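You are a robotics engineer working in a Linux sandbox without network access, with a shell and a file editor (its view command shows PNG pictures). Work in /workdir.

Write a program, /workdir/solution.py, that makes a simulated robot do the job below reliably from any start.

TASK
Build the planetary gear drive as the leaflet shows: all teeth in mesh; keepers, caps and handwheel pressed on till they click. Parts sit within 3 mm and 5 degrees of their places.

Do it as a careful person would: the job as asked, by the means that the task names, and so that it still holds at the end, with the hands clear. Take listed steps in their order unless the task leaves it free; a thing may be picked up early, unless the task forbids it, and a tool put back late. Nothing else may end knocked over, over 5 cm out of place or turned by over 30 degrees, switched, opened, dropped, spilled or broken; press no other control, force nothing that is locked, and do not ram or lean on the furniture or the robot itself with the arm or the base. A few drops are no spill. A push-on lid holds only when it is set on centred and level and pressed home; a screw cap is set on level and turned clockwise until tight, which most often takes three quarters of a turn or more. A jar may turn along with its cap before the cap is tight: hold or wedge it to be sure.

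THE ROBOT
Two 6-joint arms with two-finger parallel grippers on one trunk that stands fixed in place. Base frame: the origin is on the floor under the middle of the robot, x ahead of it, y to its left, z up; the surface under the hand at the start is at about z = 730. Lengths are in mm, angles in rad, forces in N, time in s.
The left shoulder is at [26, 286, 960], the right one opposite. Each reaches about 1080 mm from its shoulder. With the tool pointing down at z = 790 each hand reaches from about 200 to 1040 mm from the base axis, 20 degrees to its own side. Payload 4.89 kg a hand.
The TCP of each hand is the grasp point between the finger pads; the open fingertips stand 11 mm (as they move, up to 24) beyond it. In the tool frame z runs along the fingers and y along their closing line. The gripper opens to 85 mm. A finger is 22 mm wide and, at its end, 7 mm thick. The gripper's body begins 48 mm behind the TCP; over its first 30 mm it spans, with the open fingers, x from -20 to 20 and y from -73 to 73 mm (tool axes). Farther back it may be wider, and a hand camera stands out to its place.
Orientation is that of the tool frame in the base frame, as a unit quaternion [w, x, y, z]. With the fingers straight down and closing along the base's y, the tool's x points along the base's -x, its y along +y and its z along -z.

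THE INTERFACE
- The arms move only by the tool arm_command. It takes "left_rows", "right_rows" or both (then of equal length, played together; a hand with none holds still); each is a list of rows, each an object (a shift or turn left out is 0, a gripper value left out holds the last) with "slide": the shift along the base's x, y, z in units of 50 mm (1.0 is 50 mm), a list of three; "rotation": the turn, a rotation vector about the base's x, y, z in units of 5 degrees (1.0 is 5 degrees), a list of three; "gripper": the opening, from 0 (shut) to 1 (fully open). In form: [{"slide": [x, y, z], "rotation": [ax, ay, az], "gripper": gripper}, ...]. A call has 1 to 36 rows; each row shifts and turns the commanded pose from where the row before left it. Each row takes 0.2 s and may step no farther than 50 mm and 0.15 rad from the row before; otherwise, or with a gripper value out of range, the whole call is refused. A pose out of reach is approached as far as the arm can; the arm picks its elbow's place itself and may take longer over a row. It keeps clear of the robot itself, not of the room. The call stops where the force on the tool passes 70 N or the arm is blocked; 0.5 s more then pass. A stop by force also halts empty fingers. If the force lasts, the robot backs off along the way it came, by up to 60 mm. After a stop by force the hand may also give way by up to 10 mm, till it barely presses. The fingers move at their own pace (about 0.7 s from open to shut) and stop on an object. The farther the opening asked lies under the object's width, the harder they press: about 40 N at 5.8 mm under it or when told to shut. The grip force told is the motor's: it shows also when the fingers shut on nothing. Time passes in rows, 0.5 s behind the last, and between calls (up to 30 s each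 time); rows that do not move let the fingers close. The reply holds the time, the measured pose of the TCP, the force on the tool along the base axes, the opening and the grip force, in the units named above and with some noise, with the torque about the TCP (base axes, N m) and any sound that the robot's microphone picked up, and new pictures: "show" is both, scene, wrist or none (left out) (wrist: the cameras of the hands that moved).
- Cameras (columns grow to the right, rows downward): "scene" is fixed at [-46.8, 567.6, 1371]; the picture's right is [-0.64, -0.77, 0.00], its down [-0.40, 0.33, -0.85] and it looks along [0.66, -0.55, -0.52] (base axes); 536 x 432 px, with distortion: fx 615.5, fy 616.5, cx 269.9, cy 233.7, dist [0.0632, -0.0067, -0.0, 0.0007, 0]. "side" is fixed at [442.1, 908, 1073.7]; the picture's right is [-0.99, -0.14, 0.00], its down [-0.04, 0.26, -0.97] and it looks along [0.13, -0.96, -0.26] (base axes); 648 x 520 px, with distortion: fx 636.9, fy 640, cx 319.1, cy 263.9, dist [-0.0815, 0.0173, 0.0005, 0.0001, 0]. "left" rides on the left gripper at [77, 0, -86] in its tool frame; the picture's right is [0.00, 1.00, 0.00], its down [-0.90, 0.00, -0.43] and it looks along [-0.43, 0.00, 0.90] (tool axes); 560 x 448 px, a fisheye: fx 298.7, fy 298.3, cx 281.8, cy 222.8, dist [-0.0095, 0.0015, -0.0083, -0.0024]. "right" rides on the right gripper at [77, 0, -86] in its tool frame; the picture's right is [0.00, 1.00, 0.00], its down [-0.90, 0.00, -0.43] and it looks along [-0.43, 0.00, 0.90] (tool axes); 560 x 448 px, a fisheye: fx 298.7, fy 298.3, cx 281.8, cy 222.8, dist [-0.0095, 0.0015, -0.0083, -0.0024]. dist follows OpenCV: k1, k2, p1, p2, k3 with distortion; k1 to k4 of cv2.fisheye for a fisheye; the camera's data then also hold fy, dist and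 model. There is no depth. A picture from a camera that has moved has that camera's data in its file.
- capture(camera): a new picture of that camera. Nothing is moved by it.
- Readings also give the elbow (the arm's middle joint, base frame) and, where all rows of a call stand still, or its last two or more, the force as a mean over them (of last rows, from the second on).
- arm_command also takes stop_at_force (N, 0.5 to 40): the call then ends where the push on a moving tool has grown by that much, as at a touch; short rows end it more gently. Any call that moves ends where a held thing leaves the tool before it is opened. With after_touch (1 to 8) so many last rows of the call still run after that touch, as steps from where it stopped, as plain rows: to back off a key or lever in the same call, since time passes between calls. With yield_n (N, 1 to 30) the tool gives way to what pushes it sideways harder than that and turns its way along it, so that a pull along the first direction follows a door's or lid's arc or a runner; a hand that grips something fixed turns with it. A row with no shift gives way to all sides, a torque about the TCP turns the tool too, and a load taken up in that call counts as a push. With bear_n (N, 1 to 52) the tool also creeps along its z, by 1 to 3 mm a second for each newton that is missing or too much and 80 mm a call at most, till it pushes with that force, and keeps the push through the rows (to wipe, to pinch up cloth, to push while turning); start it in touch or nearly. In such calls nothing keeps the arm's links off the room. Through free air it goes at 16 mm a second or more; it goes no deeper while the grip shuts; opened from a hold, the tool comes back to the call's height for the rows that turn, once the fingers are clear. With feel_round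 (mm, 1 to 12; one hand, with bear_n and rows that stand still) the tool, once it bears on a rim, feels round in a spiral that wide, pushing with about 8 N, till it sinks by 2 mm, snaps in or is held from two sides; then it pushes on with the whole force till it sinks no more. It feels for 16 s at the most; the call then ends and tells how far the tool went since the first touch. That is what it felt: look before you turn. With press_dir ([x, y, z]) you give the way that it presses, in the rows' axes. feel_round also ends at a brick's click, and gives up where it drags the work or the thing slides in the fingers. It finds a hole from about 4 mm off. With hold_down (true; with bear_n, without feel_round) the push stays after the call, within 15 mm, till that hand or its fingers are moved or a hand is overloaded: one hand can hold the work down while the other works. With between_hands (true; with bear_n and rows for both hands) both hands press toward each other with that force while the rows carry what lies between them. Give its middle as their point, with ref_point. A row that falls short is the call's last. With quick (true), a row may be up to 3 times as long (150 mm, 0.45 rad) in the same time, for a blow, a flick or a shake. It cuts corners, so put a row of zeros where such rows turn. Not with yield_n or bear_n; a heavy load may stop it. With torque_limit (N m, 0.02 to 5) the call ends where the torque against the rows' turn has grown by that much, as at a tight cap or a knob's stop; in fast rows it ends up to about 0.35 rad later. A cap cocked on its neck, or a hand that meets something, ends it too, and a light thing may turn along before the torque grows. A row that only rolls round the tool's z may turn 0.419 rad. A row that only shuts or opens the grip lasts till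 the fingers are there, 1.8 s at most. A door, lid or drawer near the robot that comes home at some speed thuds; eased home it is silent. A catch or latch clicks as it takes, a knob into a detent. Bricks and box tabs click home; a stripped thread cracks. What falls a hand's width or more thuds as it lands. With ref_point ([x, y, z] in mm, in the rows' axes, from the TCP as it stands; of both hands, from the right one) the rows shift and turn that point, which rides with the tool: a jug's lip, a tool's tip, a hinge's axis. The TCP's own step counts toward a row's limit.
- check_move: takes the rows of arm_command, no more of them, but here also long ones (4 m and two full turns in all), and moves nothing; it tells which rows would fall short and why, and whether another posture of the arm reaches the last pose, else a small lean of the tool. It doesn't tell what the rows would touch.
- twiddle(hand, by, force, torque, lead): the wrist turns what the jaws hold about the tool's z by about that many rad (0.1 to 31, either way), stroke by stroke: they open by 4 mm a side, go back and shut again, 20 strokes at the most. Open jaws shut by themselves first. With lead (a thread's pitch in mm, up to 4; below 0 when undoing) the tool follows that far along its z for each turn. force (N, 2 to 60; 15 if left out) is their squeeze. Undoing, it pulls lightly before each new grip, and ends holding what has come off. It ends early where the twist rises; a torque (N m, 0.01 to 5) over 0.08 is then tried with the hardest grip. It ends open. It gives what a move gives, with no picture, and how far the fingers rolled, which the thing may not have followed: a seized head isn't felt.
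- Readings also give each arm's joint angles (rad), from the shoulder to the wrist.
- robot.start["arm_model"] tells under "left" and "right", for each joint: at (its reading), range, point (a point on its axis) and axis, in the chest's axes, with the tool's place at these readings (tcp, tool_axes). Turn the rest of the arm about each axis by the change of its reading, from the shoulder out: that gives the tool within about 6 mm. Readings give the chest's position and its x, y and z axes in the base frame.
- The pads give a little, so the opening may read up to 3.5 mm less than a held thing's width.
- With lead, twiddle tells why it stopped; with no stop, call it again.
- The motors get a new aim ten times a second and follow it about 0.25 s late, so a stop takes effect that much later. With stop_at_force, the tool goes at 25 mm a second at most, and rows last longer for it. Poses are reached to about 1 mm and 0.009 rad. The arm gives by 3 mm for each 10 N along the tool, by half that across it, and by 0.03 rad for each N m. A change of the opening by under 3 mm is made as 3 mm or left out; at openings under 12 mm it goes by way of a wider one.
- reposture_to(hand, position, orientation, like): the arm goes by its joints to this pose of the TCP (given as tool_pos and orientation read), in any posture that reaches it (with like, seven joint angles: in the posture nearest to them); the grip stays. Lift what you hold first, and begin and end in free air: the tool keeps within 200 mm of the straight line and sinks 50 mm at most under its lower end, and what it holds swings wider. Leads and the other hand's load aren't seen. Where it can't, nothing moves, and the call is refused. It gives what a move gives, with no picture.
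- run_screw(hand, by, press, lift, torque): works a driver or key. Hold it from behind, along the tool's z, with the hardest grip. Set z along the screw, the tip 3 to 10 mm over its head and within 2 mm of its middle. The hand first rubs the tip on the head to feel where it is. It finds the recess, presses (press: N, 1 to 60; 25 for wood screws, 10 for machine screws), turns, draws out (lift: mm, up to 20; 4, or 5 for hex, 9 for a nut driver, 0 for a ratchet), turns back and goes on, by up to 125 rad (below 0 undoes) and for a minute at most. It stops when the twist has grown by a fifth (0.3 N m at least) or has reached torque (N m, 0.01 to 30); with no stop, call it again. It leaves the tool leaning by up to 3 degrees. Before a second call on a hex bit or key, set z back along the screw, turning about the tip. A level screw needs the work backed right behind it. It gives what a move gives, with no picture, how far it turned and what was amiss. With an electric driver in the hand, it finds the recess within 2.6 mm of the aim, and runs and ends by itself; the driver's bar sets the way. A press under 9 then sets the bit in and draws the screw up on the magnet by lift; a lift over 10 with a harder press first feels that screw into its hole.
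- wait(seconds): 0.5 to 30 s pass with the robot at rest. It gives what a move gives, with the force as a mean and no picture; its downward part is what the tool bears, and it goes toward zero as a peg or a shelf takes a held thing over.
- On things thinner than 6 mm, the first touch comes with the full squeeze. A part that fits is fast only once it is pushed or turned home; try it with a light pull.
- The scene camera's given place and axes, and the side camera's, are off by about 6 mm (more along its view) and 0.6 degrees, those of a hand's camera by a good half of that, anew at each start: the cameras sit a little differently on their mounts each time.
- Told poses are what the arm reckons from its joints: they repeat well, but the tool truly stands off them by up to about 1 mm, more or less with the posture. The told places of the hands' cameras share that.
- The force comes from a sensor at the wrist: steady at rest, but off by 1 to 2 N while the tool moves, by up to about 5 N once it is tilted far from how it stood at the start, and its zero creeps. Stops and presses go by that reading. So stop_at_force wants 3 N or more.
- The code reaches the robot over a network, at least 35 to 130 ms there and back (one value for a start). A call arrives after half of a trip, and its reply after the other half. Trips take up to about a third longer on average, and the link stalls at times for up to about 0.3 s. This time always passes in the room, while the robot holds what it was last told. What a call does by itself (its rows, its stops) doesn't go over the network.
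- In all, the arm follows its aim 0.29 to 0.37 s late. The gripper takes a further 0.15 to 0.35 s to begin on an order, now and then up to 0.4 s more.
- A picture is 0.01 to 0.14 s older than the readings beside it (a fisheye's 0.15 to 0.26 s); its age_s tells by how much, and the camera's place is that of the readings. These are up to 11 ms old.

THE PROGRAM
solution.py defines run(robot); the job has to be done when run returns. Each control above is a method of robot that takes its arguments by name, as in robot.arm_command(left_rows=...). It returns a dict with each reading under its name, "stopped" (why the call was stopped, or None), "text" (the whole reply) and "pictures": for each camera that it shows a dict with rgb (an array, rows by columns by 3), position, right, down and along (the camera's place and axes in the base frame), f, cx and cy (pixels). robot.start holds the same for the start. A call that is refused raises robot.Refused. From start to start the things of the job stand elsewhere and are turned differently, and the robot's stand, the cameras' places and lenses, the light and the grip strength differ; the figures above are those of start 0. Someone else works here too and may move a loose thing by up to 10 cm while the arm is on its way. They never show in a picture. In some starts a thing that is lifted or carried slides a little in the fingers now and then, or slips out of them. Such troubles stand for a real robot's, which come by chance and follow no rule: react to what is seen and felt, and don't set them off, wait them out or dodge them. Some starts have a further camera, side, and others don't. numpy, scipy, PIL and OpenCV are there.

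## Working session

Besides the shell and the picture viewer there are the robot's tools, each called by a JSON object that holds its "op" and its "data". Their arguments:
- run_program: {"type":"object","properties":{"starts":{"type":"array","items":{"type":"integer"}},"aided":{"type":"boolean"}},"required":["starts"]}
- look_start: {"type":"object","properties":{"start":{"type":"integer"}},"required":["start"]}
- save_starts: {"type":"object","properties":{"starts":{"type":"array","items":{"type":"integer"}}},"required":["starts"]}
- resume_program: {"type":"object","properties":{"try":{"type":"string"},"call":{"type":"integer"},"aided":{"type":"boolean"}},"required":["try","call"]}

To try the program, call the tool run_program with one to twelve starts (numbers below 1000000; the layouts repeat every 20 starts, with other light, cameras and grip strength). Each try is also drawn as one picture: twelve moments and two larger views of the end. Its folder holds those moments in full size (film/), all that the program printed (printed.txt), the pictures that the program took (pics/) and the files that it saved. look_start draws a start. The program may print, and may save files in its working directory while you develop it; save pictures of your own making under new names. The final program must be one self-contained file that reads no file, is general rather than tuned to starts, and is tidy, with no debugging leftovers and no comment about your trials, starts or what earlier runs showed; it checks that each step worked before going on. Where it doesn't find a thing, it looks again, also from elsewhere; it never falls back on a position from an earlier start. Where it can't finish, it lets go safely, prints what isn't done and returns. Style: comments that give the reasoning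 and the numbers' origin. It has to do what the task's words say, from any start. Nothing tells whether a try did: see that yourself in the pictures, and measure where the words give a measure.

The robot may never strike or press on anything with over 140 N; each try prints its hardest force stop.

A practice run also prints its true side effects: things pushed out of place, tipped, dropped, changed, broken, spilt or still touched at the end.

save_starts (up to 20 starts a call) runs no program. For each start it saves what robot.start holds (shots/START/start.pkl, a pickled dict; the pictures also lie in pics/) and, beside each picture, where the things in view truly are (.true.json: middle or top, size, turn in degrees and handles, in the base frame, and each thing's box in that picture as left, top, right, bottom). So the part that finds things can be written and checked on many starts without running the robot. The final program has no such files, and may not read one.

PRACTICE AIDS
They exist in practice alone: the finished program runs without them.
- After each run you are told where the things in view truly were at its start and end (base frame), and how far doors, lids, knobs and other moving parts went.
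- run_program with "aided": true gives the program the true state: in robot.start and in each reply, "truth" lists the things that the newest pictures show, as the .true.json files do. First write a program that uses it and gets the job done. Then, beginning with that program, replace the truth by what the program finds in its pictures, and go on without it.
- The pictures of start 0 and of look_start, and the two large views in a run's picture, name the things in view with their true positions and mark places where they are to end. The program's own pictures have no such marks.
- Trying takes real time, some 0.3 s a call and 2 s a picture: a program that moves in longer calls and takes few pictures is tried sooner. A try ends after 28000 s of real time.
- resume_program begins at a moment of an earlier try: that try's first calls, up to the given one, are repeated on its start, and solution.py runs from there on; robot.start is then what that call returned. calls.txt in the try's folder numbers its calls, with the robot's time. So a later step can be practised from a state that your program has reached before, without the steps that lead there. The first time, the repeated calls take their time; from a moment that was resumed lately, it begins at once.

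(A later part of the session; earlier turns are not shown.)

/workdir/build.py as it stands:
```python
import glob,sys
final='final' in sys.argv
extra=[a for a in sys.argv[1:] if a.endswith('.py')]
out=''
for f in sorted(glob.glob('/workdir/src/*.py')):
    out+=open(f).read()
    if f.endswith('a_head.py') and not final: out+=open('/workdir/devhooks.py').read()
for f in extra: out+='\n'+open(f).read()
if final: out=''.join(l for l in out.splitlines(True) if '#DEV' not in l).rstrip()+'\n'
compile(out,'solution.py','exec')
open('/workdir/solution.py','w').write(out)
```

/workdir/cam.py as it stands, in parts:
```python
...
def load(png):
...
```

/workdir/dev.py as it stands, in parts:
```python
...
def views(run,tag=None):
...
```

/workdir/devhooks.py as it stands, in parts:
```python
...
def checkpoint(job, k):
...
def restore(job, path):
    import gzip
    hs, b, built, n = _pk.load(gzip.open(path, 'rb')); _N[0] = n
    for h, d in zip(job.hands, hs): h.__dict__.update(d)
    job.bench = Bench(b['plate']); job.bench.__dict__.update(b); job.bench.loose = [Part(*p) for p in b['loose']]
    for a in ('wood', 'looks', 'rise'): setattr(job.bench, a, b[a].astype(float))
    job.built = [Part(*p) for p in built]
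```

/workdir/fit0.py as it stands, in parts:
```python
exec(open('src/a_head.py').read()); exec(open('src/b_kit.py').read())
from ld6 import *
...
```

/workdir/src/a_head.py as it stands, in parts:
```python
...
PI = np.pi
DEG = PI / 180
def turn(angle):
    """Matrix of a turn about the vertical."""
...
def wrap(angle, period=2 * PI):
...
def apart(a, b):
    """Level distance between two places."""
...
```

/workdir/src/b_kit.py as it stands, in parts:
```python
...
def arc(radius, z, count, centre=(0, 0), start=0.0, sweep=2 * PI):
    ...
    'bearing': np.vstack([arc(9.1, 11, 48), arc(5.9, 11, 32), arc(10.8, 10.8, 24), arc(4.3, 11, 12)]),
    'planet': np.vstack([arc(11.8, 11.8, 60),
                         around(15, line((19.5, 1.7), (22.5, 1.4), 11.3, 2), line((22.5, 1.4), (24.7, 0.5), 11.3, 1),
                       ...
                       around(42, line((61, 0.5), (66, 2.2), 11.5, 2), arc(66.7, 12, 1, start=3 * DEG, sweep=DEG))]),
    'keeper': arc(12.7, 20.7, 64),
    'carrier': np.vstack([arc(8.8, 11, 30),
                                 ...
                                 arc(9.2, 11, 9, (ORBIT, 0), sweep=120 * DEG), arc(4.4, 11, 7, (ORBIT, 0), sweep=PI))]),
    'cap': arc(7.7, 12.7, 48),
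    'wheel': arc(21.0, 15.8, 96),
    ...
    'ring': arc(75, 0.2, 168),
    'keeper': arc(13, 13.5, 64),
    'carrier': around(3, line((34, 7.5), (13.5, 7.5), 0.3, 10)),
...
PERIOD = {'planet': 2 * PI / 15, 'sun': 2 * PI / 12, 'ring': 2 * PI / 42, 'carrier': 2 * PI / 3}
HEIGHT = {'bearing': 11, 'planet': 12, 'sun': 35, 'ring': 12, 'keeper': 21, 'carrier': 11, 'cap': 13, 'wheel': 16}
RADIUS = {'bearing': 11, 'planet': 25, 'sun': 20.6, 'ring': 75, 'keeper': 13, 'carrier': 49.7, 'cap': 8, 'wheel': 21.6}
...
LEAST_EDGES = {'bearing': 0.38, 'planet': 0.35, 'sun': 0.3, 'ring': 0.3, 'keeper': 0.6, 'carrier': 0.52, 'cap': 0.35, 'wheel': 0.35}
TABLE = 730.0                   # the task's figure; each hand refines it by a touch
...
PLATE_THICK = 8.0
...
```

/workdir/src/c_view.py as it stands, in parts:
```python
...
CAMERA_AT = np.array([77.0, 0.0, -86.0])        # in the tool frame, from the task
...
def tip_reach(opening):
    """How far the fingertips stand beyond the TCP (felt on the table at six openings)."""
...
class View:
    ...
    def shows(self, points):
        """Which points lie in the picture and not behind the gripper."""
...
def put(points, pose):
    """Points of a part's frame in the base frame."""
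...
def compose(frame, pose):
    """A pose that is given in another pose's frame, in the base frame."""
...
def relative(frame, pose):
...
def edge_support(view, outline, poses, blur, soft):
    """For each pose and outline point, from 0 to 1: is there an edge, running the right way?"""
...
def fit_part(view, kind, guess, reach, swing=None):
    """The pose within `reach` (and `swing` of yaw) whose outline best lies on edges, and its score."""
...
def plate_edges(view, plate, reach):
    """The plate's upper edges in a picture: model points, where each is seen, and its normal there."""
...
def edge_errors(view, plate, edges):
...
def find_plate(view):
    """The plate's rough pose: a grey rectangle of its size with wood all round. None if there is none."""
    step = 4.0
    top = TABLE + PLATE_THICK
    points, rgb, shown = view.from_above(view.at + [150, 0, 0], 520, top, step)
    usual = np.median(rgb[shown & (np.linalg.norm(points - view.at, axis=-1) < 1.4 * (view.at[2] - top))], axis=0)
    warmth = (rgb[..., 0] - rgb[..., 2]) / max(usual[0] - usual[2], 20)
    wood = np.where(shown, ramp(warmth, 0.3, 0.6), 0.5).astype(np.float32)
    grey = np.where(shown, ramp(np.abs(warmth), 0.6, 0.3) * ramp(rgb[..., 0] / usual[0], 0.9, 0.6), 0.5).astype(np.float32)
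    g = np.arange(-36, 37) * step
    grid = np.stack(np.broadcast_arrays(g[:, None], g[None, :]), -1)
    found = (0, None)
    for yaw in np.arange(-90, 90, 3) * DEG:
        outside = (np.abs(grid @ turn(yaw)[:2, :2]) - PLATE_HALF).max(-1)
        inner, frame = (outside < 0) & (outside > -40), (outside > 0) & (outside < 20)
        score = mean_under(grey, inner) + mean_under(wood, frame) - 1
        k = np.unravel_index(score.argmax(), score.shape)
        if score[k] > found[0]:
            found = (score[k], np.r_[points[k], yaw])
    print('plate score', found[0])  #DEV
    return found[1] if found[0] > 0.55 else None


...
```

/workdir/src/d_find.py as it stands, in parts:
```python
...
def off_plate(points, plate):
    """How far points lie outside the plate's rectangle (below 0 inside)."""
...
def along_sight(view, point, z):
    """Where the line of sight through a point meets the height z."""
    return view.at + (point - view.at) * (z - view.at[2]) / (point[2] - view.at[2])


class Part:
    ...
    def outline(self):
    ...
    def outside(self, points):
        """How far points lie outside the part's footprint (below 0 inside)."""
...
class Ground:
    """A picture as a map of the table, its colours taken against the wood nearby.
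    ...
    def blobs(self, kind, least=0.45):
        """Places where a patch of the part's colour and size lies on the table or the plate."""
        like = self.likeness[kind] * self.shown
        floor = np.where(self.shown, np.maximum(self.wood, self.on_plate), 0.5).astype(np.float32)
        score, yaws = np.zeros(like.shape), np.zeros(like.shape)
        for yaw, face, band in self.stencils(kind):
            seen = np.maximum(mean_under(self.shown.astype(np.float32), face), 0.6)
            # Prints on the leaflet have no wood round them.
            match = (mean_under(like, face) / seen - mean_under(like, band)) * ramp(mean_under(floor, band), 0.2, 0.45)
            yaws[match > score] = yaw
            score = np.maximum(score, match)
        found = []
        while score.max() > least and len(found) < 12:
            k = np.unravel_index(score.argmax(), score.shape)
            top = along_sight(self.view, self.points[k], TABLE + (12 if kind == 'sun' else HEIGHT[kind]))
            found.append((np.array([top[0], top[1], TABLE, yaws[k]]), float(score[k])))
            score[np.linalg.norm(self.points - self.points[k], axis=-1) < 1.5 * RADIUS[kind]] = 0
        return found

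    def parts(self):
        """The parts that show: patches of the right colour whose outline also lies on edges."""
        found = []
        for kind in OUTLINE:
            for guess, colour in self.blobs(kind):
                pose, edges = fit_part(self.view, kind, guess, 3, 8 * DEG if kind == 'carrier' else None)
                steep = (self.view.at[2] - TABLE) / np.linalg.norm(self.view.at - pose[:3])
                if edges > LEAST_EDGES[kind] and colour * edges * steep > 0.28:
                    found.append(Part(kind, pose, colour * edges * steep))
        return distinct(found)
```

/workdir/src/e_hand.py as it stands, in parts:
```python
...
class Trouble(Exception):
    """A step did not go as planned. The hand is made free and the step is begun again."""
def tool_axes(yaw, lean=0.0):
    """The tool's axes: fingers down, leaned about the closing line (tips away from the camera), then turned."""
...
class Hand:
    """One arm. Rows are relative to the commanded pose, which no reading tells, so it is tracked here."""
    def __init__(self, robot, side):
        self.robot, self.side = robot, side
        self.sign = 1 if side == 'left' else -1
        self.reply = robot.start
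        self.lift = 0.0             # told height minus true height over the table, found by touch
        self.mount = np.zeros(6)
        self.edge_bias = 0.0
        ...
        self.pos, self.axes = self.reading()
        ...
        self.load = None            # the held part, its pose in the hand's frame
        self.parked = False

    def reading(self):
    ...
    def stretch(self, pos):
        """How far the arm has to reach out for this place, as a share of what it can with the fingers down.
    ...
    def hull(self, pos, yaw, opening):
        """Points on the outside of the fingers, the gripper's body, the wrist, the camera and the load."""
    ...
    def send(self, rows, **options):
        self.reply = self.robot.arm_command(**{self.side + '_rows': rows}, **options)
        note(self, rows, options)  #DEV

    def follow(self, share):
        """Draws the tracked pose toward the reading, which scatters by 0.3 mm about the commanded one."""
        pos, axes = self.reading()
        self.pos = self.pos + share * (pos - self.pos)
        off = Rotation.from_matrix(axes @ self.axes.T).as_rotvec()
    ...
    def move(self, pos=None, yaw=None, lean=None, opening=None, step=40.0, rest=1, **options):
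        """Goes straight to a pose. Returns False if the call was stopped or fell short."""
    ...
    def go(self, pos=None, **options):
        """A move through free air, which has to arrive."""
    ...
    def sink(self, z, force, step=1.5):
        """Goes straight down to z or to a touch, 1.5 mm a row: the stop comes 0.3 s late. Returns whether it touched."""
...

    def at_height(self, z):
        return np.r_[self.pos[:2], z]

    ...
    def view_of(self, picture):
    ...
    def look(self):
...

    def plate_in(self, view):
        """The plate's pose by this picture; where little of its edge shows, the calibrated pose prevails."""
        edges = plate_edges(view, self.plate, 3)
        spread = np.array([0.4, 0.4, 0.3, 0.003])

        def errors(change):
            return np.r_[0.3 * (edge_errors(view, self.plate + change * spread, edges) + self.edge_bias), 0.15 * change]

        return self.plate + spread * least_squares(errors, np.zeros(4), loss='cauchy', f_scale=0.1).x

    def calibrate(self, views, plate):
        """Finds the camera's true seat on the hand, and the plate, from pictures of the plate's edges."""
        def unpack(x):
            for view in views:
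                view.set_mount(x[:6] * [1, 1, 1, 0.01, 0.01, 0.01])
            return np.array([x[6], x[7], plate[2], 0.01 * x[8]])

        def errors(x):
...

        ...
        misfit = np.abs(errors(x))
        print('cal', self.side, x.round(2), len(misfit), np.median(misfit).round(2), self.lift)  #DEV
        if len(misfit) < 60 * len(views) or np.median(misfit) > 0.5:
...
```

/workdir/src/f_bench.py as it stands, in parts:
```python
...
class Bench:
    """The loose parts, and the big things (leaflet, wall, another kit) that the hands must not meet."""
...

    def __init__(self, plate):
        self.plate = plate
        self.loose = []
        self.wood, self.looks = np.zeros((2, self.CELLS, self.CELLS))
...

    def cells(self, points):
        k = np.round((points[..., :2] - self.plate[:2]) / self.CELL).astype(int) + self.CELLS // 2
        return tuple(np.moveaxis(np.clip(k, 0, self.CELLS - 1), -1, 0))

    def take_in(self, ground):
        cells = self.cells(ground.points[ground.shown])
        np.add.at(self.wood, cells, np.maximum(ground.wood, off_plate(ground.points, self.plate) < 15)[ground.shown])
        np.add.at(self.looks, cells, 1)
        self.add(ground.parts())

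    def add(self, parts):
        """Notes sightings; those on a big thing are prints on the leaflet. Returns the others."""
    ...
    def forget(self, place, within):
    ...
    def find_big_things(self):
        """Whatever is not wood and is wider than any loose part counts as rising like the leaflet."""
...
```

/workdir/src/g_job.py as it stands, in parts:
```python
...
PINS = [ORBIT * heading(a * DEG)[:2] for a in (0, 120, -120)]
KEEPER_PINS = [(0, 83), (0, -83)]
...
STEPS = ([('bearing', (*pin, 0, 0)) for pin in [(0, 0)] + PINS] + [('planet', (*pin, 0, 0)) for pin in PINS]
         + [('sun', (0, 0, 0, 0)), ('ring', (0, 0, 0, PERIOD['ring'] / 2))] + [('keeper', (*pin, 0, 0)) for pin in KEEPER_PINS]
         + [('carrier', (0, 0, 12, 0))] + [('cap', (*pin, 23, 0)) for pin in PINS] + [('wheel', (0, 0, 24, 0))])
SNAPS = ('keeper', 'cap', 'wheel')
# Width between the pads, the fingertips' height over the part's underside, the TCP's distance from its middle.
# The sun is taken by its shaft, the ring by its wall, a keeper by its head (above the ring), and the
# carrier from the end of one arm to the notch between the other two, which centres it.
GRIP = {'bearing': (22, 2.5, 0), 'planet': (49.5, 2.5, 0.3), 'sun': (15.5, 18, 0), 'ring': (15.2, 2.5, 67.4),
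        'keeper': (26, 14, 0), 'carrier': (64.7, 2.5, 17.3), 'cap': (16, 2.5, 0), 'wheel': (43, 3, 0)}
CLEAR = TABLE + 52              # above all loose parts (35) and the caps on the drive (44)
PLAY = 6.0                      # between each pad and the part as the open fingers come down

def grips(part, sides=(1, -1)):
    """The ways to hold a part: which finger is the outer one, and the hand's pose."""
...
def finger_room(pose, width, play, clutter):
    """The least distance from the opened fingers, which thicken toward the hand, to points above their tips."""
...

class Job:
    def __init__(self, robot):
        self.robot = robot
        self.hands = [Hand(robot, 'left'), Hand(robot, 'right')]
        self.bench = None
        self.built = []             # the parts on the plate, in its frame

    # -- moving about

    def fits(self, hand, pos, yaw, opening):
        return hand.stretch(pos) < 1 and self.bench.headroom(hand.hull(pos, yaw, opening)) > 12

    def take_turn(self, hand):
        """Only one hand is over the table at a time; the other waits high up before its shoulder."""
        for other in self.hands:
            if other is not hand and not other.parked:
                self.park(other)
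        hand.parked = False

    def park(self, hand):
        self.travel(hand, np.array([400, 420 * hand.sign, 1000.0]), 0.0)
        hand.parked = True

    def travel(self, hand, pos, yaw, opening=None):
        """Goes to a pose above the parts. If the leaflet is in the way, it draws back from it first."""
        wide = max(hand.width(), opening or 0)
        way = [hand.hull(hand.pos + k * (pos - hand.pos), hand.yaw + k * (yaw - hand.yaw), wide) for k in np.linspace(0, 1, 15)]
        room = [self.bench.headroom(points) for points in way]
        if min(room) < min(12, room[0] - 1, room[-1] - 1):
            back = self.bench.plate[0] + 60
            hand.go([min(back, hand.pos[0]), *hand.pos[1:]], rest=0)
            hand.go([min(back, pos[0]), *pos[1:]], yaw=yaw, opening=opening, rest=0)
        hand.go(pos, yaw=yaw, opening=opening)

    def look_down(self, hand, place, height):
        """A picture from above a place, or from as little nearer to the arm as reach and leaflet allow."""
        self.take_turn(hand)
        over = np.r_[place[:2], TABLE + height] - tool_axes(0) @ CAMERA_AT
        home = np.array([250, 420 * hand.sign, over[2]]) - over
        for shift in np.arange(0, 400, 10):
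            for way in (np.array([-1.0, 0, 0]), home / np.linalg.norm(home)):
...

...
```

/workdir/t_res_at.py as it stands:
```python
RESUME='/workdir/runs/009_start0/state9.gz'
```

View /workdir/v/a.png

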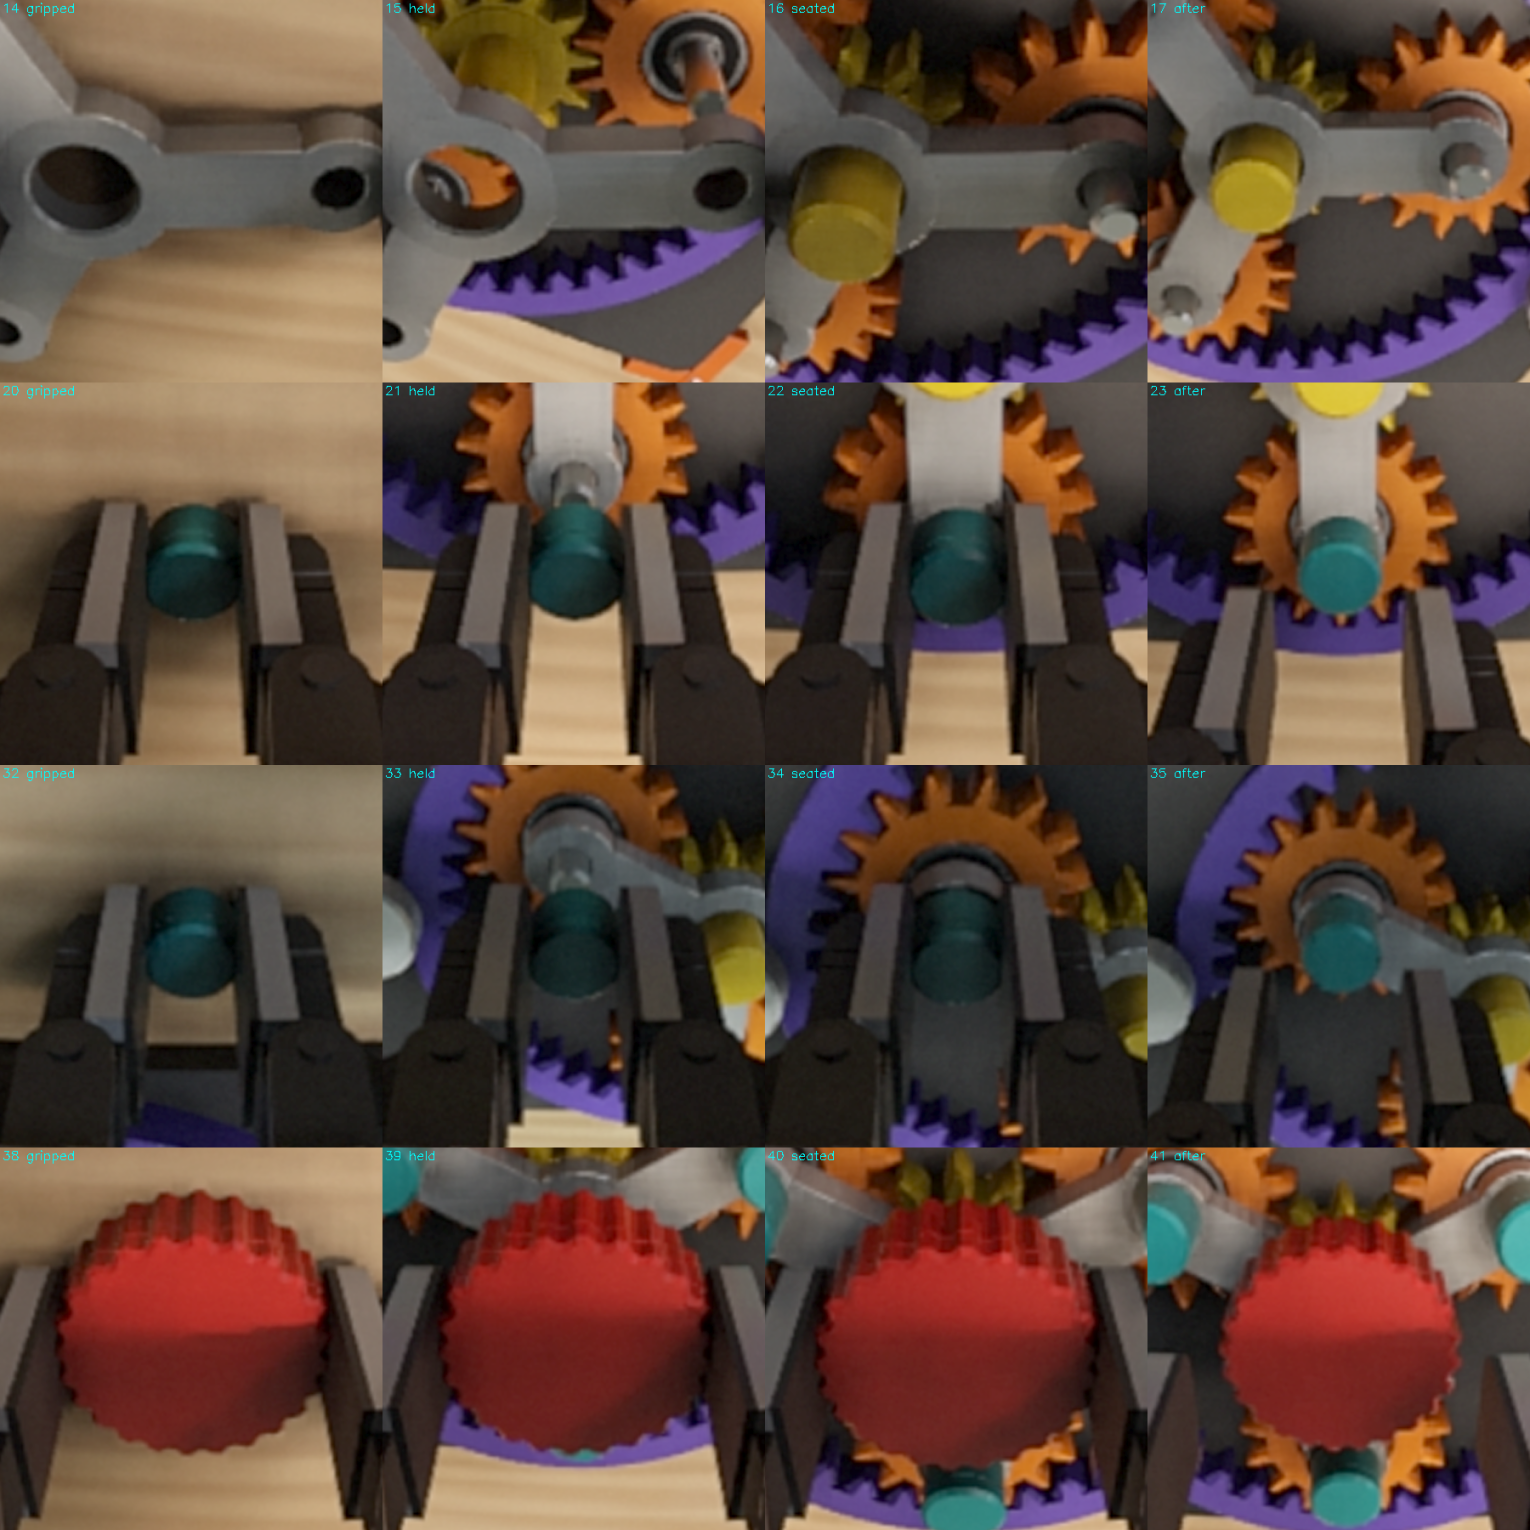

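```bash
cd /workdir && cat > t_rz.py <<'E'
from dev import *
# (r,z) edge map of round parts, near half and far half, from views where the centre is known from the plate
runs=sys.argv[1:]; acc={}
for run in runs:
    V=views(run); A=[v for v in V if v.info['tag']=='after']
    first=16-len(A) if run.startswith('010') else 0
    for v,(kind,pose) in zip(A,STEPS[first:]):
        h=Hand.__new__(Hand); h.plate=v.info['plate']; h.edge_bias=-0.05
        h.plate=h.plate_in(v); goal=compose(h.plate_in(v),np.array(pose,float))
        if kind in('carrier','ring'): continue
        R=np.arange(2,RADIUS[kind]+2,0.1); Z=np.arange(-2,HEIGHT[kind]+3,0.1)
        a0=np.arctan2(*(v.at-goal[:3])[1::-1])-goal[3]; out=[]
        for start,sweep in((a0-1.2,2.4),(a0+PI-1.2,2.4)):
            poses=goal+Z[:,None]*[0,0,1,0]
            out.append(np.array([edge_support(v,arc(r,0,24,start=start,sweep=sweep),poses,0.6,15).mean(1) for r in R]).T[::-1])
        acc.setdefault(kind,[]).append(np.dstack([out[0],out[1],out[1]]))
ims=[]
for kind,L in acc.items():
    m=np.mean(L,0); im=cv2.resize((np.clip(m/0.7,0,1)*255).astype(np.uint8)[:,:,::-1],None,fx=2,fy=2); H=im.shape[0]
    for r in range(2,int(RADIUS[kind])+2):
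        for z in range(-2,int(HEIGHT[kind])+3): cv2.circle(im,(int((r-2)*20),H-1-int((z+2)*20)),2 if r%5==0 and z%5==0 else 1,(0,255,255) if r%5==0 and z%5==0 else (0,140,0),-1)
    cv2.putText(im,kind,(2,14),0,0.5,(255,255,255),1); ims.append(im)
H=max(i.shape[0] for i in ims)
cv2.imwrite('v/a.png',np.hstack([np.pad(i,((H-i.shape[0],0),(0,10),(0,0))) for i in ims]))
E
python3 t_rz.py 009_start0 010_start0
```

```text
(no output)
```

View /workdir/v/a.png

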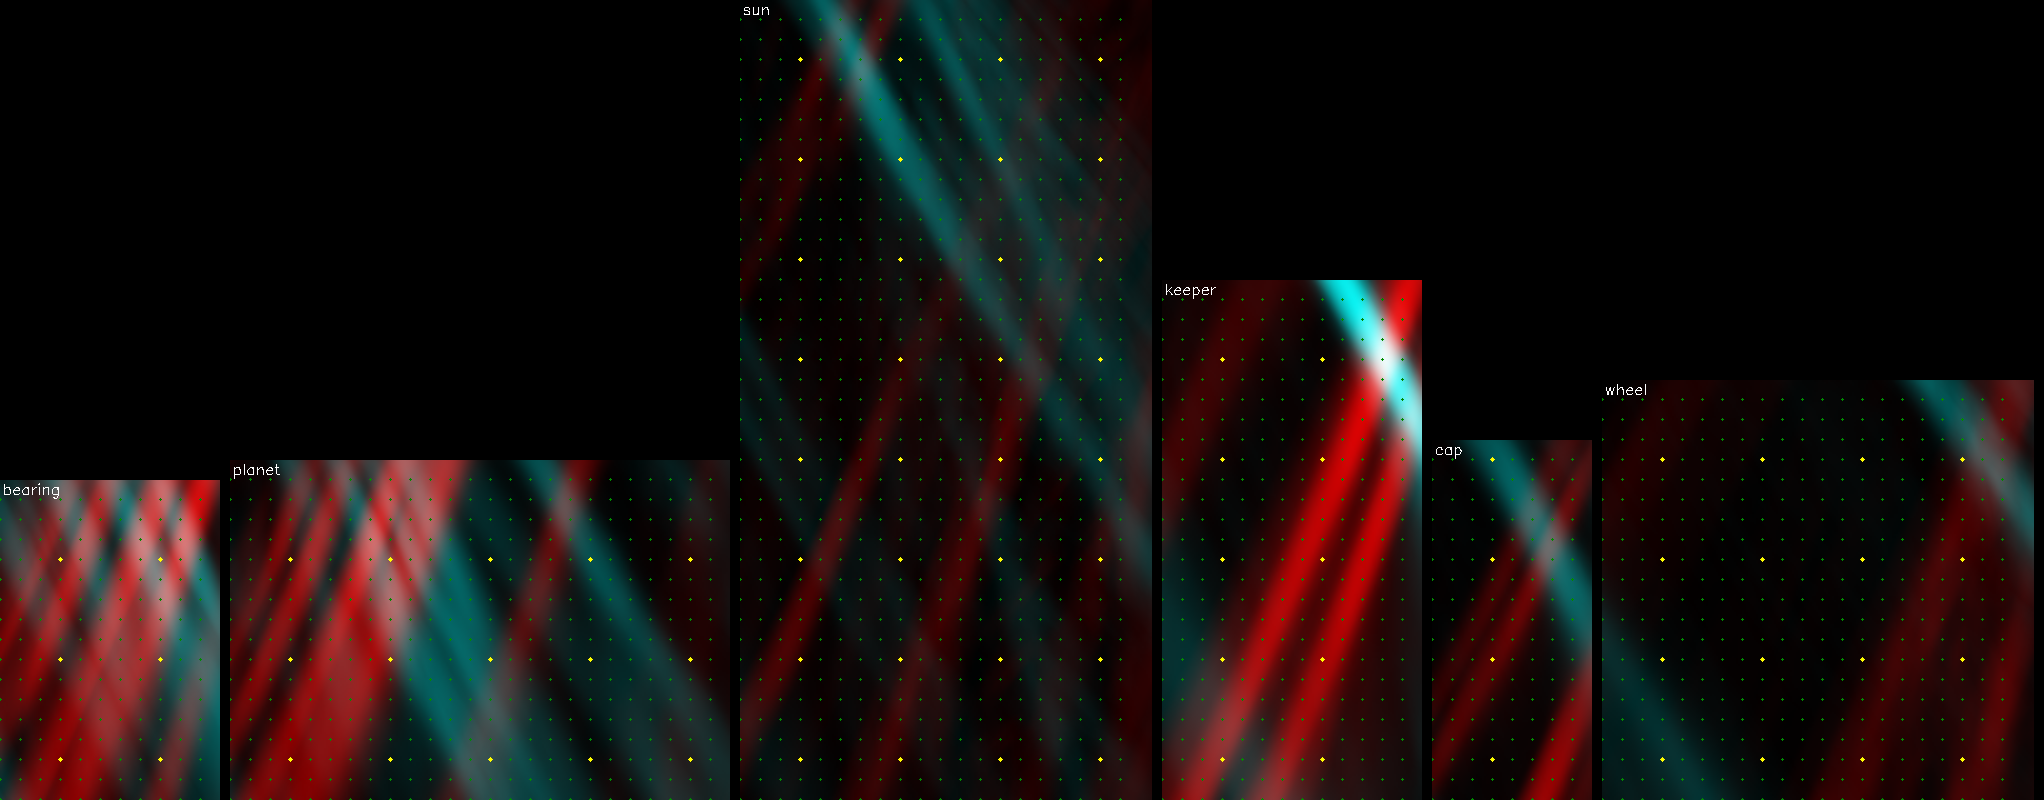

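```bash
cd /workdir && python3 - <<'E'
p='src/b_kit.py'; s=open(p).read()
s=s.replace("'keeper': arc(12.7, 20.7, 64),","'keeper': arc(13.1, 19.8, 64),").replace("'keeper': arc(13, 13.5, 64),","'keeper': arc(13.1, 13, 64),")
s=s.replace("'cap': arc(7.7, 12.7, 48),","'cap': arc(7.8, 11.7, 48),")
s=s.replace("np.vstack([arc(11.8, 11.8, 60),","np.vstack([arc(11.4, 11.8, 60),")
open(p,'w').write(s)

p='src/e_hand.py'; s=open(p).read()
s=s.replace("""        self.reply = self.robot.arm_command(**{self.side + '_rows': rows}, **options)
""","""        try:
            self.reply = self.robot.arm_command(**{self.side + '_rows': rows}, **options)
        except self.robot.Refused as reason:
            raise Trouble('a move was refused: %s' % reason)
        self.clicked |= any(line.startswith('heard') and ('snap' in line or 'click' in line)
                            for line in self.reply['text'].splitlines())
""")
s=s.replace("""        self.parked = False
""","""        self.taken_from = None      # the hand's pose where it took that part
        self.parked = False
        self.clicked = False
""",1)
a=s.index("    def plate_in("); b=s.index("    def calibrate(")
s=s[:a]+'''    def plate_in(self, view):
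        """Measures the plate anew, as it has about 1 mm of play in its brackets. Where few edges show, the old pose prevails."""
        spread = np.array([0.6, 0.6, 0.3, 0.005])

        def errors(change):
            return np.r_[0.3 * (edge_errors(view, self.plate + change * spread, edges) + self.edge_bias), 0.15 * change]

        change = np.zeros(4)
        for reach in (5, 2):
            edges = plate_edges(view, self.plate + change * spread, reach)
            change = least_squares(errors, change, loss='cauchy', f_scale=0.05 * reach).x
        plate = self.plate + change * spread
        self.plate = np.r_[plate[:2], self.plate[2], plate[3]]
        return plate

'''+s[b:]
s=s.replace('''    def at_height(''','''    def bear(self, rows, force, **options):
        """Runs rows while pushing down. That leaves the commanded pose deep; a touch brings it back."""
        self.send(rows, bear_n=force, **options)
        self.follow(1)
        self.sink(self.pos[2] - 10, 4)
        self.follow(1)

    def at_height(''')
open(p,'w').write(s)

p='src/f_bench.py'; s=open(p).read()
s=s.replace("""    def __init__(self, plate):
        self.plate = plate
""","""    def __init__(self):
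""")
s=s.replace("(points[..., :2] - self.plate[:2])","(points[..., :2] - [600, 0])")
s=s.replace("off_plate(ground.points, self.plate) < 15","off_plate(ground.points, ground.plate) < 15")
s=s.replace("        self.add(ground.parts())\n","")
open(p,'w').write(s)

p='src/d_find.py'; s=open(p).read()
s=s.replace("""            top = along_sight(self.view, self.points[k], TABLE + (12 if kind == 'sun' else HEIGHT[kind]))
            found.append((np.array([top[0], top[1], TABLE, yaws[k]]), float(score[k])))
""","""            under = TABLE + PLATE_THICK * (off_plate(self.points[k], self.plate) < 0)
            top = along_sight(self.view, self.points[k], under + (12 if kind == 'sun' else HEIGHT[kind]))
            found.append((np.array([top[0], top[1], under, yaws[k]]), float(score[k])))
""")
s=s.replace('''    def parts(self):''','''    def colour_at(self, part):
        """How much of the part's own colour shows just inside its outline."""
        points = part.outline()
        points = np.vstack([points + shift for shift in ([2, 0, 0], [-2, 0, 0], [0, 2, 0], [0, -2, 0])])
        points = points[(part.outside(points) < -1) & self.view.shows(points)]
        flat = along_sight(self.view, points, TABLE + 12)
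        k = np.clip(np.round((flat - self.points[0, 0])[:, :2] / self.STEP).astype(int), 0, len(self.points) - 1)
        return float(self.likeness[part.kind][tuple(k.T)].mean()) if len(k) else 0.0

    def parts(self):''')
s=s.replace("(z - view.at[2]) / (point[2] - view.at[2])","(z - view.at[2]) / (point[..., 2:] - view.at[2])")
open(p,'w').write(s)

p='devhooks.py'; s=open(p).read()
s=s.replace("job.bench = Bench(b['plate']); job.bench","job.plate = job.hands[0].plate; job.bench")
open(p,'w').write(s)

p='src/g_job.py'; s=open(p).read()
s=s[:s.index('class Job:')]
s=s.replace("PLAY = 6.0 ","""# How high over its seat a part first meets a pin or another part.
MOUTH = {'bearing': 32, 'planet': 12, 'sun': 12, 'ring': 12, 'keeper': 12, 'carrier': 23, 'cap': 10, 'wheel': 11}
PLAY = 6.0 """)
s=s.replace("('cap', (*pin, 23, 0))","('cap', (*pin, 22.5, 0))").replace("('carrier', (0, 0, 12, 0))","('carrier', (0, 0, 11.5, 0))")
s+='''class Job:
    def __init__(self, robot):
        self.robot = robot
        self.hands = [Hand(robot, 'left'), Hand(robot, 'right')]
        self.bench = Bench()
        self.plate = None
        self.built = []             # the parts on the plate, in its frame

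    # -- moving about

    def take_turn(self, hand):
        """Only one hand is over the table at a time; the other waits high up before its shoulder."""
        for other in self.hands:
            if other is not hand and not other.parked:
                self.park(other)
        hand.parked = False

    def park(self, hand):
        self.travel(hand, np.array([400, 420 * hand.sign, 1000.0]), 0.0)
        hand.parked = True

    def travel(self, hand, pos, yaw, opening=None):
        """Goes to a pose above the parts. If the leaflet is in the way, it draws back from it first."""
        def room(pose):
            return self.bench.headroom(hand.hull(pose[:3], pose[3], max(hand.width(), opening or 0)))

        start, end = np.r_[hand.pos, hand.yaw], np.r_[pos, yaw]
        needed = min(12, room(start) - 4, room(end) - 4)
        for back in range(0, 240, 40):
            way = [start, start - [back, 0, 0, 0], end - [back, 0, 0, 0], end] if back else [start, end]
            if all(room(pose) >= needed for a, b in zip(way, way[1:]) for pose in np.linspace(a, b, 12)):
                break
        for pose in way[1:]:
            hand.go(pose[:3], yaw=pose[3], opening=opening, rest=int(pose is end))

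    def look_down(self, hand, place, height):
        """A picture from above a place, or from as little nearer to the arm as reach and leaflet allow."""
        self.take_turn(hand)
        over = np.r_[place[:2], TABLE + height] - tool_axes(0) @ CAMERA_AT
        home = np.array([250, 420 * hand.sign, over[2]]) - over
        for shift in np.arange(0, 400, 10):
            for pos in (over - [shift, 0, 0], over + shift * home / np.linalg.norm(home)):
                if hand.stretch(pos) < 0.99 and self.bench.headroom(hand.hull(pos, 0.0, 85)) > 15:
                    self.travel(hand, pos, 0.0, 85)
                    return hand.look()
        raise Trouble('no place to look from')

    # -- getting ready

    def search_plate(self):
        """The plate's rough pose, from the first pictures or else from high above the table."""
        for hand in self.hands:
            plate = find_plate(hand.view_of(self.robot.start['pictures'][hand.side]))
            if plate is not None:
                return plate
        for hand in self.hands:
            for place in ((500, 0), (400, 150 * hand.sign), (600, 250 * hand.sign)):
                plate = find_plate(self.look_down(hand, place, 400))
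                if plate is not None:
                    return plate
        raise Trouble('the base plate was not found')

    def prepare(self, hand):
        """Touches the plate for the hand's true height, then calibrates its camera on the plate's edges."""
        self.take_turn(hand)
        bare = put([-55, -55, tip_reach(30)], np.r_[self.plate[:3], wrap(self.plate[3], PI)])     # no pin or bracket here
        hand.go(bare + [0, 0, 120], yaw=0.0, opening=30, rest=0)
        hand.go(bare + [0, 0, 12])
        if not hand.sink(bare[2] - 10, 4, step=2):
            raise Trouble('the plate was not felt')
        change = hand.reading()[0][2] - tip_reach(hand.width()) - self.plate[2]
        hand.lift += change
        hand.pos[2] -= change
        hand.go(hand.pos + [0, 0, 70], rest=0)
        TAG[0] = 'cal'  #DEV
        views = []
        # Several turns and heights tell the camera's shift from its tilt.
        for x, y, z, yaw in ((-60, 0, 160, 0), (-60, -70, 180, 0), (0, -65, 180, 90), (-60, 70, 180, 0),
                             (0, 65, 180, -90), (-60, 0, 250, 0), (40, 0, 250, 0)):
            pos = self.plate[:3] + [x, y, z] - tool_axes(yaw * DEG) @ CAMERA_AT
            while hand.stretch(pos) > 0.99:
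                pos += [-5, 5 * hand.sign, 0]
            hand.go(pos, yaw=yaw * DEG, opening=85)
            views.append(hand.look())
        hand.calibrate(views, self.plate)
        self.plate = hand.plate

    def scan(self, hand, place, height):
        """Looks down on a place and notes the loose parts. Returns the picture's map and those parts."""
        ground = Ground(self.look_down(hand, place, height), hand.plate)
        built = [Part(part.kind, compose(hand.plate, part.pose)) for part in self.built]
        loose = []
        for part in ground.parts():
            top = part.pose[:3] + [0, 0, HEIGHT[part.kind]]
            if not any(self.explains(other, part, along_sight(ground.view, top, other.pose[2] + HEIGHT[other.kind])) for other in built):
                loose.append(part)
        return ground, self.bench.add(loose)

    @staticmethod
    def explains(built, sighting, where):
        if built.kind == sighting.kind:
            return apart(built.pose, where) < 6
        return sighting.kind in ('bearing', 'keeper') and built.outside(where) < 3

    def survey(self, hand):
        """Six pictures from 300 mm cover the hand's half of the table."""
        TAG[0] = 'survey'  #DEV
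        for x, y in ((60, 110), (-110, 110), (-270, 110), (-270, 330), (-110, 330), (60, 330)):
            self.bench.take_in(self.scan(hand, (self.plate[0] + x, self.plate[1] + y * hand.sign), 300)[0])

    # -- taking a part

    def hand_for(self, part, place):
        return min(self.hands, key=lambda hand: hand.stretch(part.pose) + hand.stretch(compose(self.plate, place.pose)))

    def locate(self, place):
        """Finds a loose part for this place and measures it from above. Returns hand, part and map."""
        surveyed = False
        for _ in range(10):
            known = [p for p in self.bench.loose if p.kind == place.kind]
            if not known:
                if surveyed:
                    break
                for hand in sorted(self.hands, key=lambda h: h.parked):
                    self.survey(hand)
                surveyed = True
                continue
            guess = max(known, key=lambda p: p.quality)
            hand = self.hand_for(guess, place)
            self.bench.forget(guess.pose, 15)
            TAG[0] = 'over'  #DEV
            ground, parts = self.scan(hand, guess.pose, 280 if place.kind == 'ring' else 225)
            for part in parts:
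                if part.kind == place.kind and apart(part.pose, guess.pose) < 15:
                    return hand, part, ground
            log('NOT AT', guess.pose)  #DEV
        raise Trouble('no %s was found' % place.kind)

    def drive(self, plate):
        """Points on all that stands on the plate."""
        pins = [arc(4, 32, 12, pin)[:, :3] for pin in PINS] + [arc(4, 10.5, 12, pin)[:, :3] for pin in [(0, 0)] + KEEPER_PINS]
        return put(np.vstack(pins + [part.outline() for part in self.built]), plate)

    def best_grip(self, hand, part, clutter, play, sides=(1, -1)):
        """The grip with room for the fingers and the hand, and otherwise with the wrist turned least."""
        width = GRIP[part.kind][0]

        def merit(grip):
            pose = grip[1]
            headroom = self.bench.headroom(hand.hull(pose[:3], pose[3], width + 2 * play))
            return (min(finger_room(pose, width, play, clutter), 5) + min(headroom - 15, 0) / 2
                    - abs(pose[3]) - 500 * max(hand.stretch(pose[:3]) - 0.98, 0))

        grip = max(grips(part, sides), key=merit)
        log('grip', part.kind, grip[0], grip[1], 'merit', merit(grip))  #DEV
        return grip

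    def pick(self, hand, part, ground):
        """Takes a part off the table and notes how it sits in the fingers. Returns the grip's side."""
        width = GRIP[part.kind][0]
        points = ground.points[ground.shown & (ground.wood < 0.5)]
        clutter = np.vstack([points[(part.outside(points) > 6) & (off_plate(points, hand.plate) > -3)] + [0, 0, 6],
                             self.drive(hand.plate)])
        side, pose = self.best_grip(hand, part, clutter, PLAY)
        opening = width + 2 * PLAY
        self.travel(hand, np.r_[pose[:2], CLEAR + tip_reach(opening)], pose[3], opening)
        TAG[0] = 'hover'  #DEV
        near, score = fit_part(hand.look(), part.kind, part.pose, 4, 4 * DEG if part.kind in PERIOD else 0)
        log('hover', part.kind, part.pose, 'near-over', near - part.pose, score)  #DEV
        if score < 0.8 * LEAST_EDGES[part.kind] or apart(near, part.pose) > 2.5:
            raise Trouble('the %s is no longer where it was seen' % part.kind)
        pose[:2] += (near - part.pose)[:2] / 2
        hand.go(np.r_[pose[:2], hand.pos[2]], rest=0)
        if hand.sink(pose[2], 6, step=4):
            raise Trouble('a finger met something beside the %s' % part.kind)
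        got = hand.grip(width - 9)          # the full squeeze comes at 5.8 mm under the width
        TAG[0] = 'gripped'  #DEV
        view = hand.look()
        held, score = fit_part(view, part.kind, near, 4, 8 * DEG if part.kind in PERIOD else 0)
        log('gripped', got, 'held', relative(view.hand, held), 'moved', held - near, score)  #DEV
        if abs(got - width) > 2.5:
            hand.grip(opening)
            raise Trouble('the fingers closed to %.0f mm on the %s' % (got, part.kind))
        hand.load, hand.taken_from = Part(part.kind, relative(view.hand, held)), np.r_[hand.pos, hand.yaw]
        self.bench.forget(part.pose, 10)
        hand.go(hand.at_height(CLEAR - hand.load.pose[2]), step=25, rest=0)
        return side

    # -- setting it on

    def hand_pose(self, hand, goal, yaw):
        """The hand's pose, nearest to this yaw, that puts the held part at the goal."""
        held = hand.load
        if held.kind in PERIOD:
            yaw += wrap(goal[3] - held.pose[3] - yaw, PERIOD[held.kind])
        return np.r_[goal[:3] - turn(yaw) @ held.pose[:3], yaw]

    def check_hold(self, hand, view):
        """One picture can't tell a slide downward from one sideways, so a part that slid is taken anew."""
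        kind = hand.load.kind
        expected = compose(view.hand, hand.load.pose)
        close, close_score = fit_part(view, kind, expected, 0, 0)
        wide, wide_score = fit_part(view, kind, expected, 6, 6 * DEG if kind in PERIOD else 0)
        seen = wide if wide_score > close_score + 0.04 else close
        log('held', relative(view.hand, wide) - hand.load.pose, wide_score, close_score, hand.width())  #DEV
        if abs(hand.width() - GRIP[kind][0]) > 2.5 or apart(seen, expected) > 0.8 or abs(seen[3] - expected[3]) > 2 * DEG:
            raise Trouble('the %s slid in the fingers' % kind)

    def lower(self, hand, seat):
        """Lowers the held part with a light push, again after each catch on a chamfer. Returns the gap left."""
        gap = np.inf
        for _ in range(4):
            hand.sink(seat - 10, 8)
            before, gap = gap, hand.reading()[0][2] - seat
            log('seat gap', gap, hand.force())  #DEV
            if gap < 1.5 or before - gap < 0.7:
                break
        return gap

    def set_on(self, hand, place, side):
        kind = place.kind
        goal = compose(hand.plate, place.pose)
        yaw = self.best_grip(hand, Part(kind, goal), self.drive(hand.plate), 3, (side,))[1][3]
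        pose = self.hand_pose(hand, goal, yaw)
        self.travel(hand, np.r_[pose[:2], hand.pos[2]], pose[3])
        TAG[0] = 'held'  #DEV
        view = hand.look()
        self.check_hold(hand, view)
        old = hand.plate  #DEV
        pose = self.hand_pose(hand, compose(hand.plate_in(view), place.pose), yaw)
        hand.go(pose[:3] + [0, 0, MOUTH[kind] + 3], yaw=pose[3], step=10)
        log('aim', pose, 'reading-aim', hand.reading()[0] - pose[:3], 'plate change', hand.plate - old)  #DEV
        hand.clicked = False
        slack = 3.5 if kind in SNAPS else 2.0       # a snap fit stands up to 2.5 mm high before the press
        gap = self.lower(hand, pose[2])
        if gap > slack:
            TAG[0] = 'stuck'  #DEV
            hand.look()  #DEV
            hand.bear([{'slide': [0, 0, 0]}] * 5, 12, feel_round=2.5)
            gap = self.lower(hand, pose[2])
        log('seated', kind, hand.reading()[0] - pose[:3])  #DEV
        if gap > slack:
            raise Trouble('the %s stuck %.0f mm above its seat' % (kind, gap))
        for force in (20, 32):
            if kind in SNAPS and not hand.clicked:
                hand.sink(hand.pos[2] - 25, force)
                log('pressed', kind, force, hand.reading()[0] - pose[:3], hand.clicked)  #DEV
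        self.let_go(hand, 3)

    def let_go(self, hand, play):
        hand.grip(min(hand.width() + 2 * play, 85))
        hand.load = None
        hand.go(hand.at_height(CLEAR + 8 + tip_reach(hand.width())), step=25)

    def sits(self, hand, view, place):
        """Whether the picture shows the part at its place: its edges within 2 mm, and its colour."""
        goal = compose(hand.plate_in(view), place.pose)
        seen, edges = fit_part(view, place.kind, goal, 4)
        colour = Ground(view, hand.plate).colour_at(Part(place.kind, seen))
        log('after', place.kind, relative(goal, seen), edges, colour)  #DEV
        return apart(seen, goal) < 2 and edges > 0.7 * LEAST_EDGES[place.kind] and colour > 0.3

    # -- the steps

    def make_free(self, hand):
        """After a trouble: what the hand still holds goes back where it came from, and the hand rises."""
        if hand.load and hand.width() < GRIP[hand.load.kind][0] - 6:
            self.bench.add([Part(hand.load.kind, np.r_[compose(np.r_[hand.pos, hand.yaw], hand.load.pose)], 1.0)])
            hand.load = None
        low = hand.load.pose[2] - 5 if hand.load else -tip_reach(hand.width())
        hand.move(hand.at_height(max(hand.pos[2], CLEAR - low)), lean=0.0, step=15)
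        if hand.load:
            back = hand.taken_from
            self.travel(hand, np.r_[back[:2], hand.pos[2]], back[3])
            hand.sink(back[2] + 12, 6, step=4) or hand.sink(back[2] - 6, 4)
            self.bench.add([Part(hand.load.kind, compose(back, hand.load.pose), 1.0)])
            self.let_go(hand, PLAY)

    def fit(self, place):
        """One step of the leaflet, begun again after each trouble."""
        for _ in range(7):
            try:
                for hand in self.hands:
                    if not hand.parked:
                        self.make_free(hand) if hand.load or hand.pos[2] < CLEAR + 10 else None
                hand, part, ground = self.locate(place)
                self.set_on(hand, place, self.pick(hand, part, ground))
                TAG[0] = 'after'  #DEV
                if self.sits(hand, hand.look(), place) or self.sits(hand, self.look_down(hand, put(place.pose[:3], hand.plate), 200), place):
                    self.built.append(place)
                    return
                raise Trouble('the %s is not seen at its place' % place.kind)
            except Trouble as trouble:
                print('Step %d: %s.' % (len(self.built) + 1, str(trouble)[:150]))
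                log('TROUBLE', trouble)  #DEV
                TAG[0] = 'trouble'  #DEV
                [h.look() for h in self.hands if not h.parked]  #DEV
        raise Trouble('the %s could not be fitted' % place.kind)

    def build(self):
        self.plate = self.search_plate()
        for hand in self.hands:
            self.prepare(hand)
            self.survey(hand)
        self.bench.find_big_things()
        log('loose', len(self.bench.loose), [(p.kind, p.pose[:2].round().tolist()) for p in self.bench.loose])  #DEV
        self.assemble()

    def assemble(self):
        for kind, pose in STEPS[len(self.built):]:
            checkpoint(self, len(self.built))  #DEV
            self.fit(Part(kind, pose))
        for hand in self.hands:
            self.park(hand)


def run(robot):
    try:
        Job(robot).build()
    except Trouble as trouble:
        print('Not done:', trouble)
'''
open(p,'w').write(s)
p='src/c_view.py'; s=open(p).read()
s=s.replace("    print('plate score', found[0])  #DEV\n","")
open(p,'w').write(s)
p='src/e_hand.py'; s=open(p).read()
s=s.replace("print('cal', self.side,","log('cal', self.side,")
open(p,'w').write(s)
E
cat > t_res.py <<'E'
def run(robot):
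    job = Job(robot); restore(job, RESUME)
    try:
        job.assemble()
    except Trouble as trouble:
        print('Not done:', trouble)
E
python3 build.py; python3 -c "
from dev import *
V=views('010_start0'); A=[v for v in V if v.info['tag']=='after']
def log(*a): print(*a)
import dev; dev.log=log
J=Job.__new__(Job); h=Hand.__new__(Hand); h.edge_bias=-.05
for v,(k,p) in zip(A,STEPS[9:]):
    h.plate=v.info['plate']; print(J.sits(h,v,Part(k,p)))
"
```

```text
after keeper [-0.17  0.19  0.    0.  ] 0.7456372492077566 0.2527739703655243
False
after keeper [0.27 0.17 0.   0.  ] 0.7956188443529508 0.9996837973594666
True
after carrier [-0.15 -0.5   0.   -0.  ] 0.4894007261256241 0.1643514782190323
False
after cap [-0.34  0.17  0.    0.  ] 0.5749352023415075 1.0
True
after cap [-0.31  0.41  0.    0.  ] 0.4652978332424686 0.984375
True
after cap [-0.3   0.17  0.    0.  ] 0.406617564329454 1.0
True
after wheel [-0.23 -0.28  0.    0.  ] 0.31088847725079527 0.9605051279067993
True
```

```bash
cd /workdir && python3 - <<'E'
p='src/g_job.py'; s=open(p).read()
s=s.replace("and colour > 0.3\n","and (colour > 0.3 or place.kind in GREY)\n")
s=s.replace("SNAPS = ('keeper', 'cap', 'wheel')\n","SNAPS = ('keeper', 'cap', 'wheel')\nGREY = ('bearing', 'keeper', 'carrier')     # like the plate, so only their edges tell\n")
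open(p,'w').write(s)
E
python3 build.py
```

```text
(no output)
```

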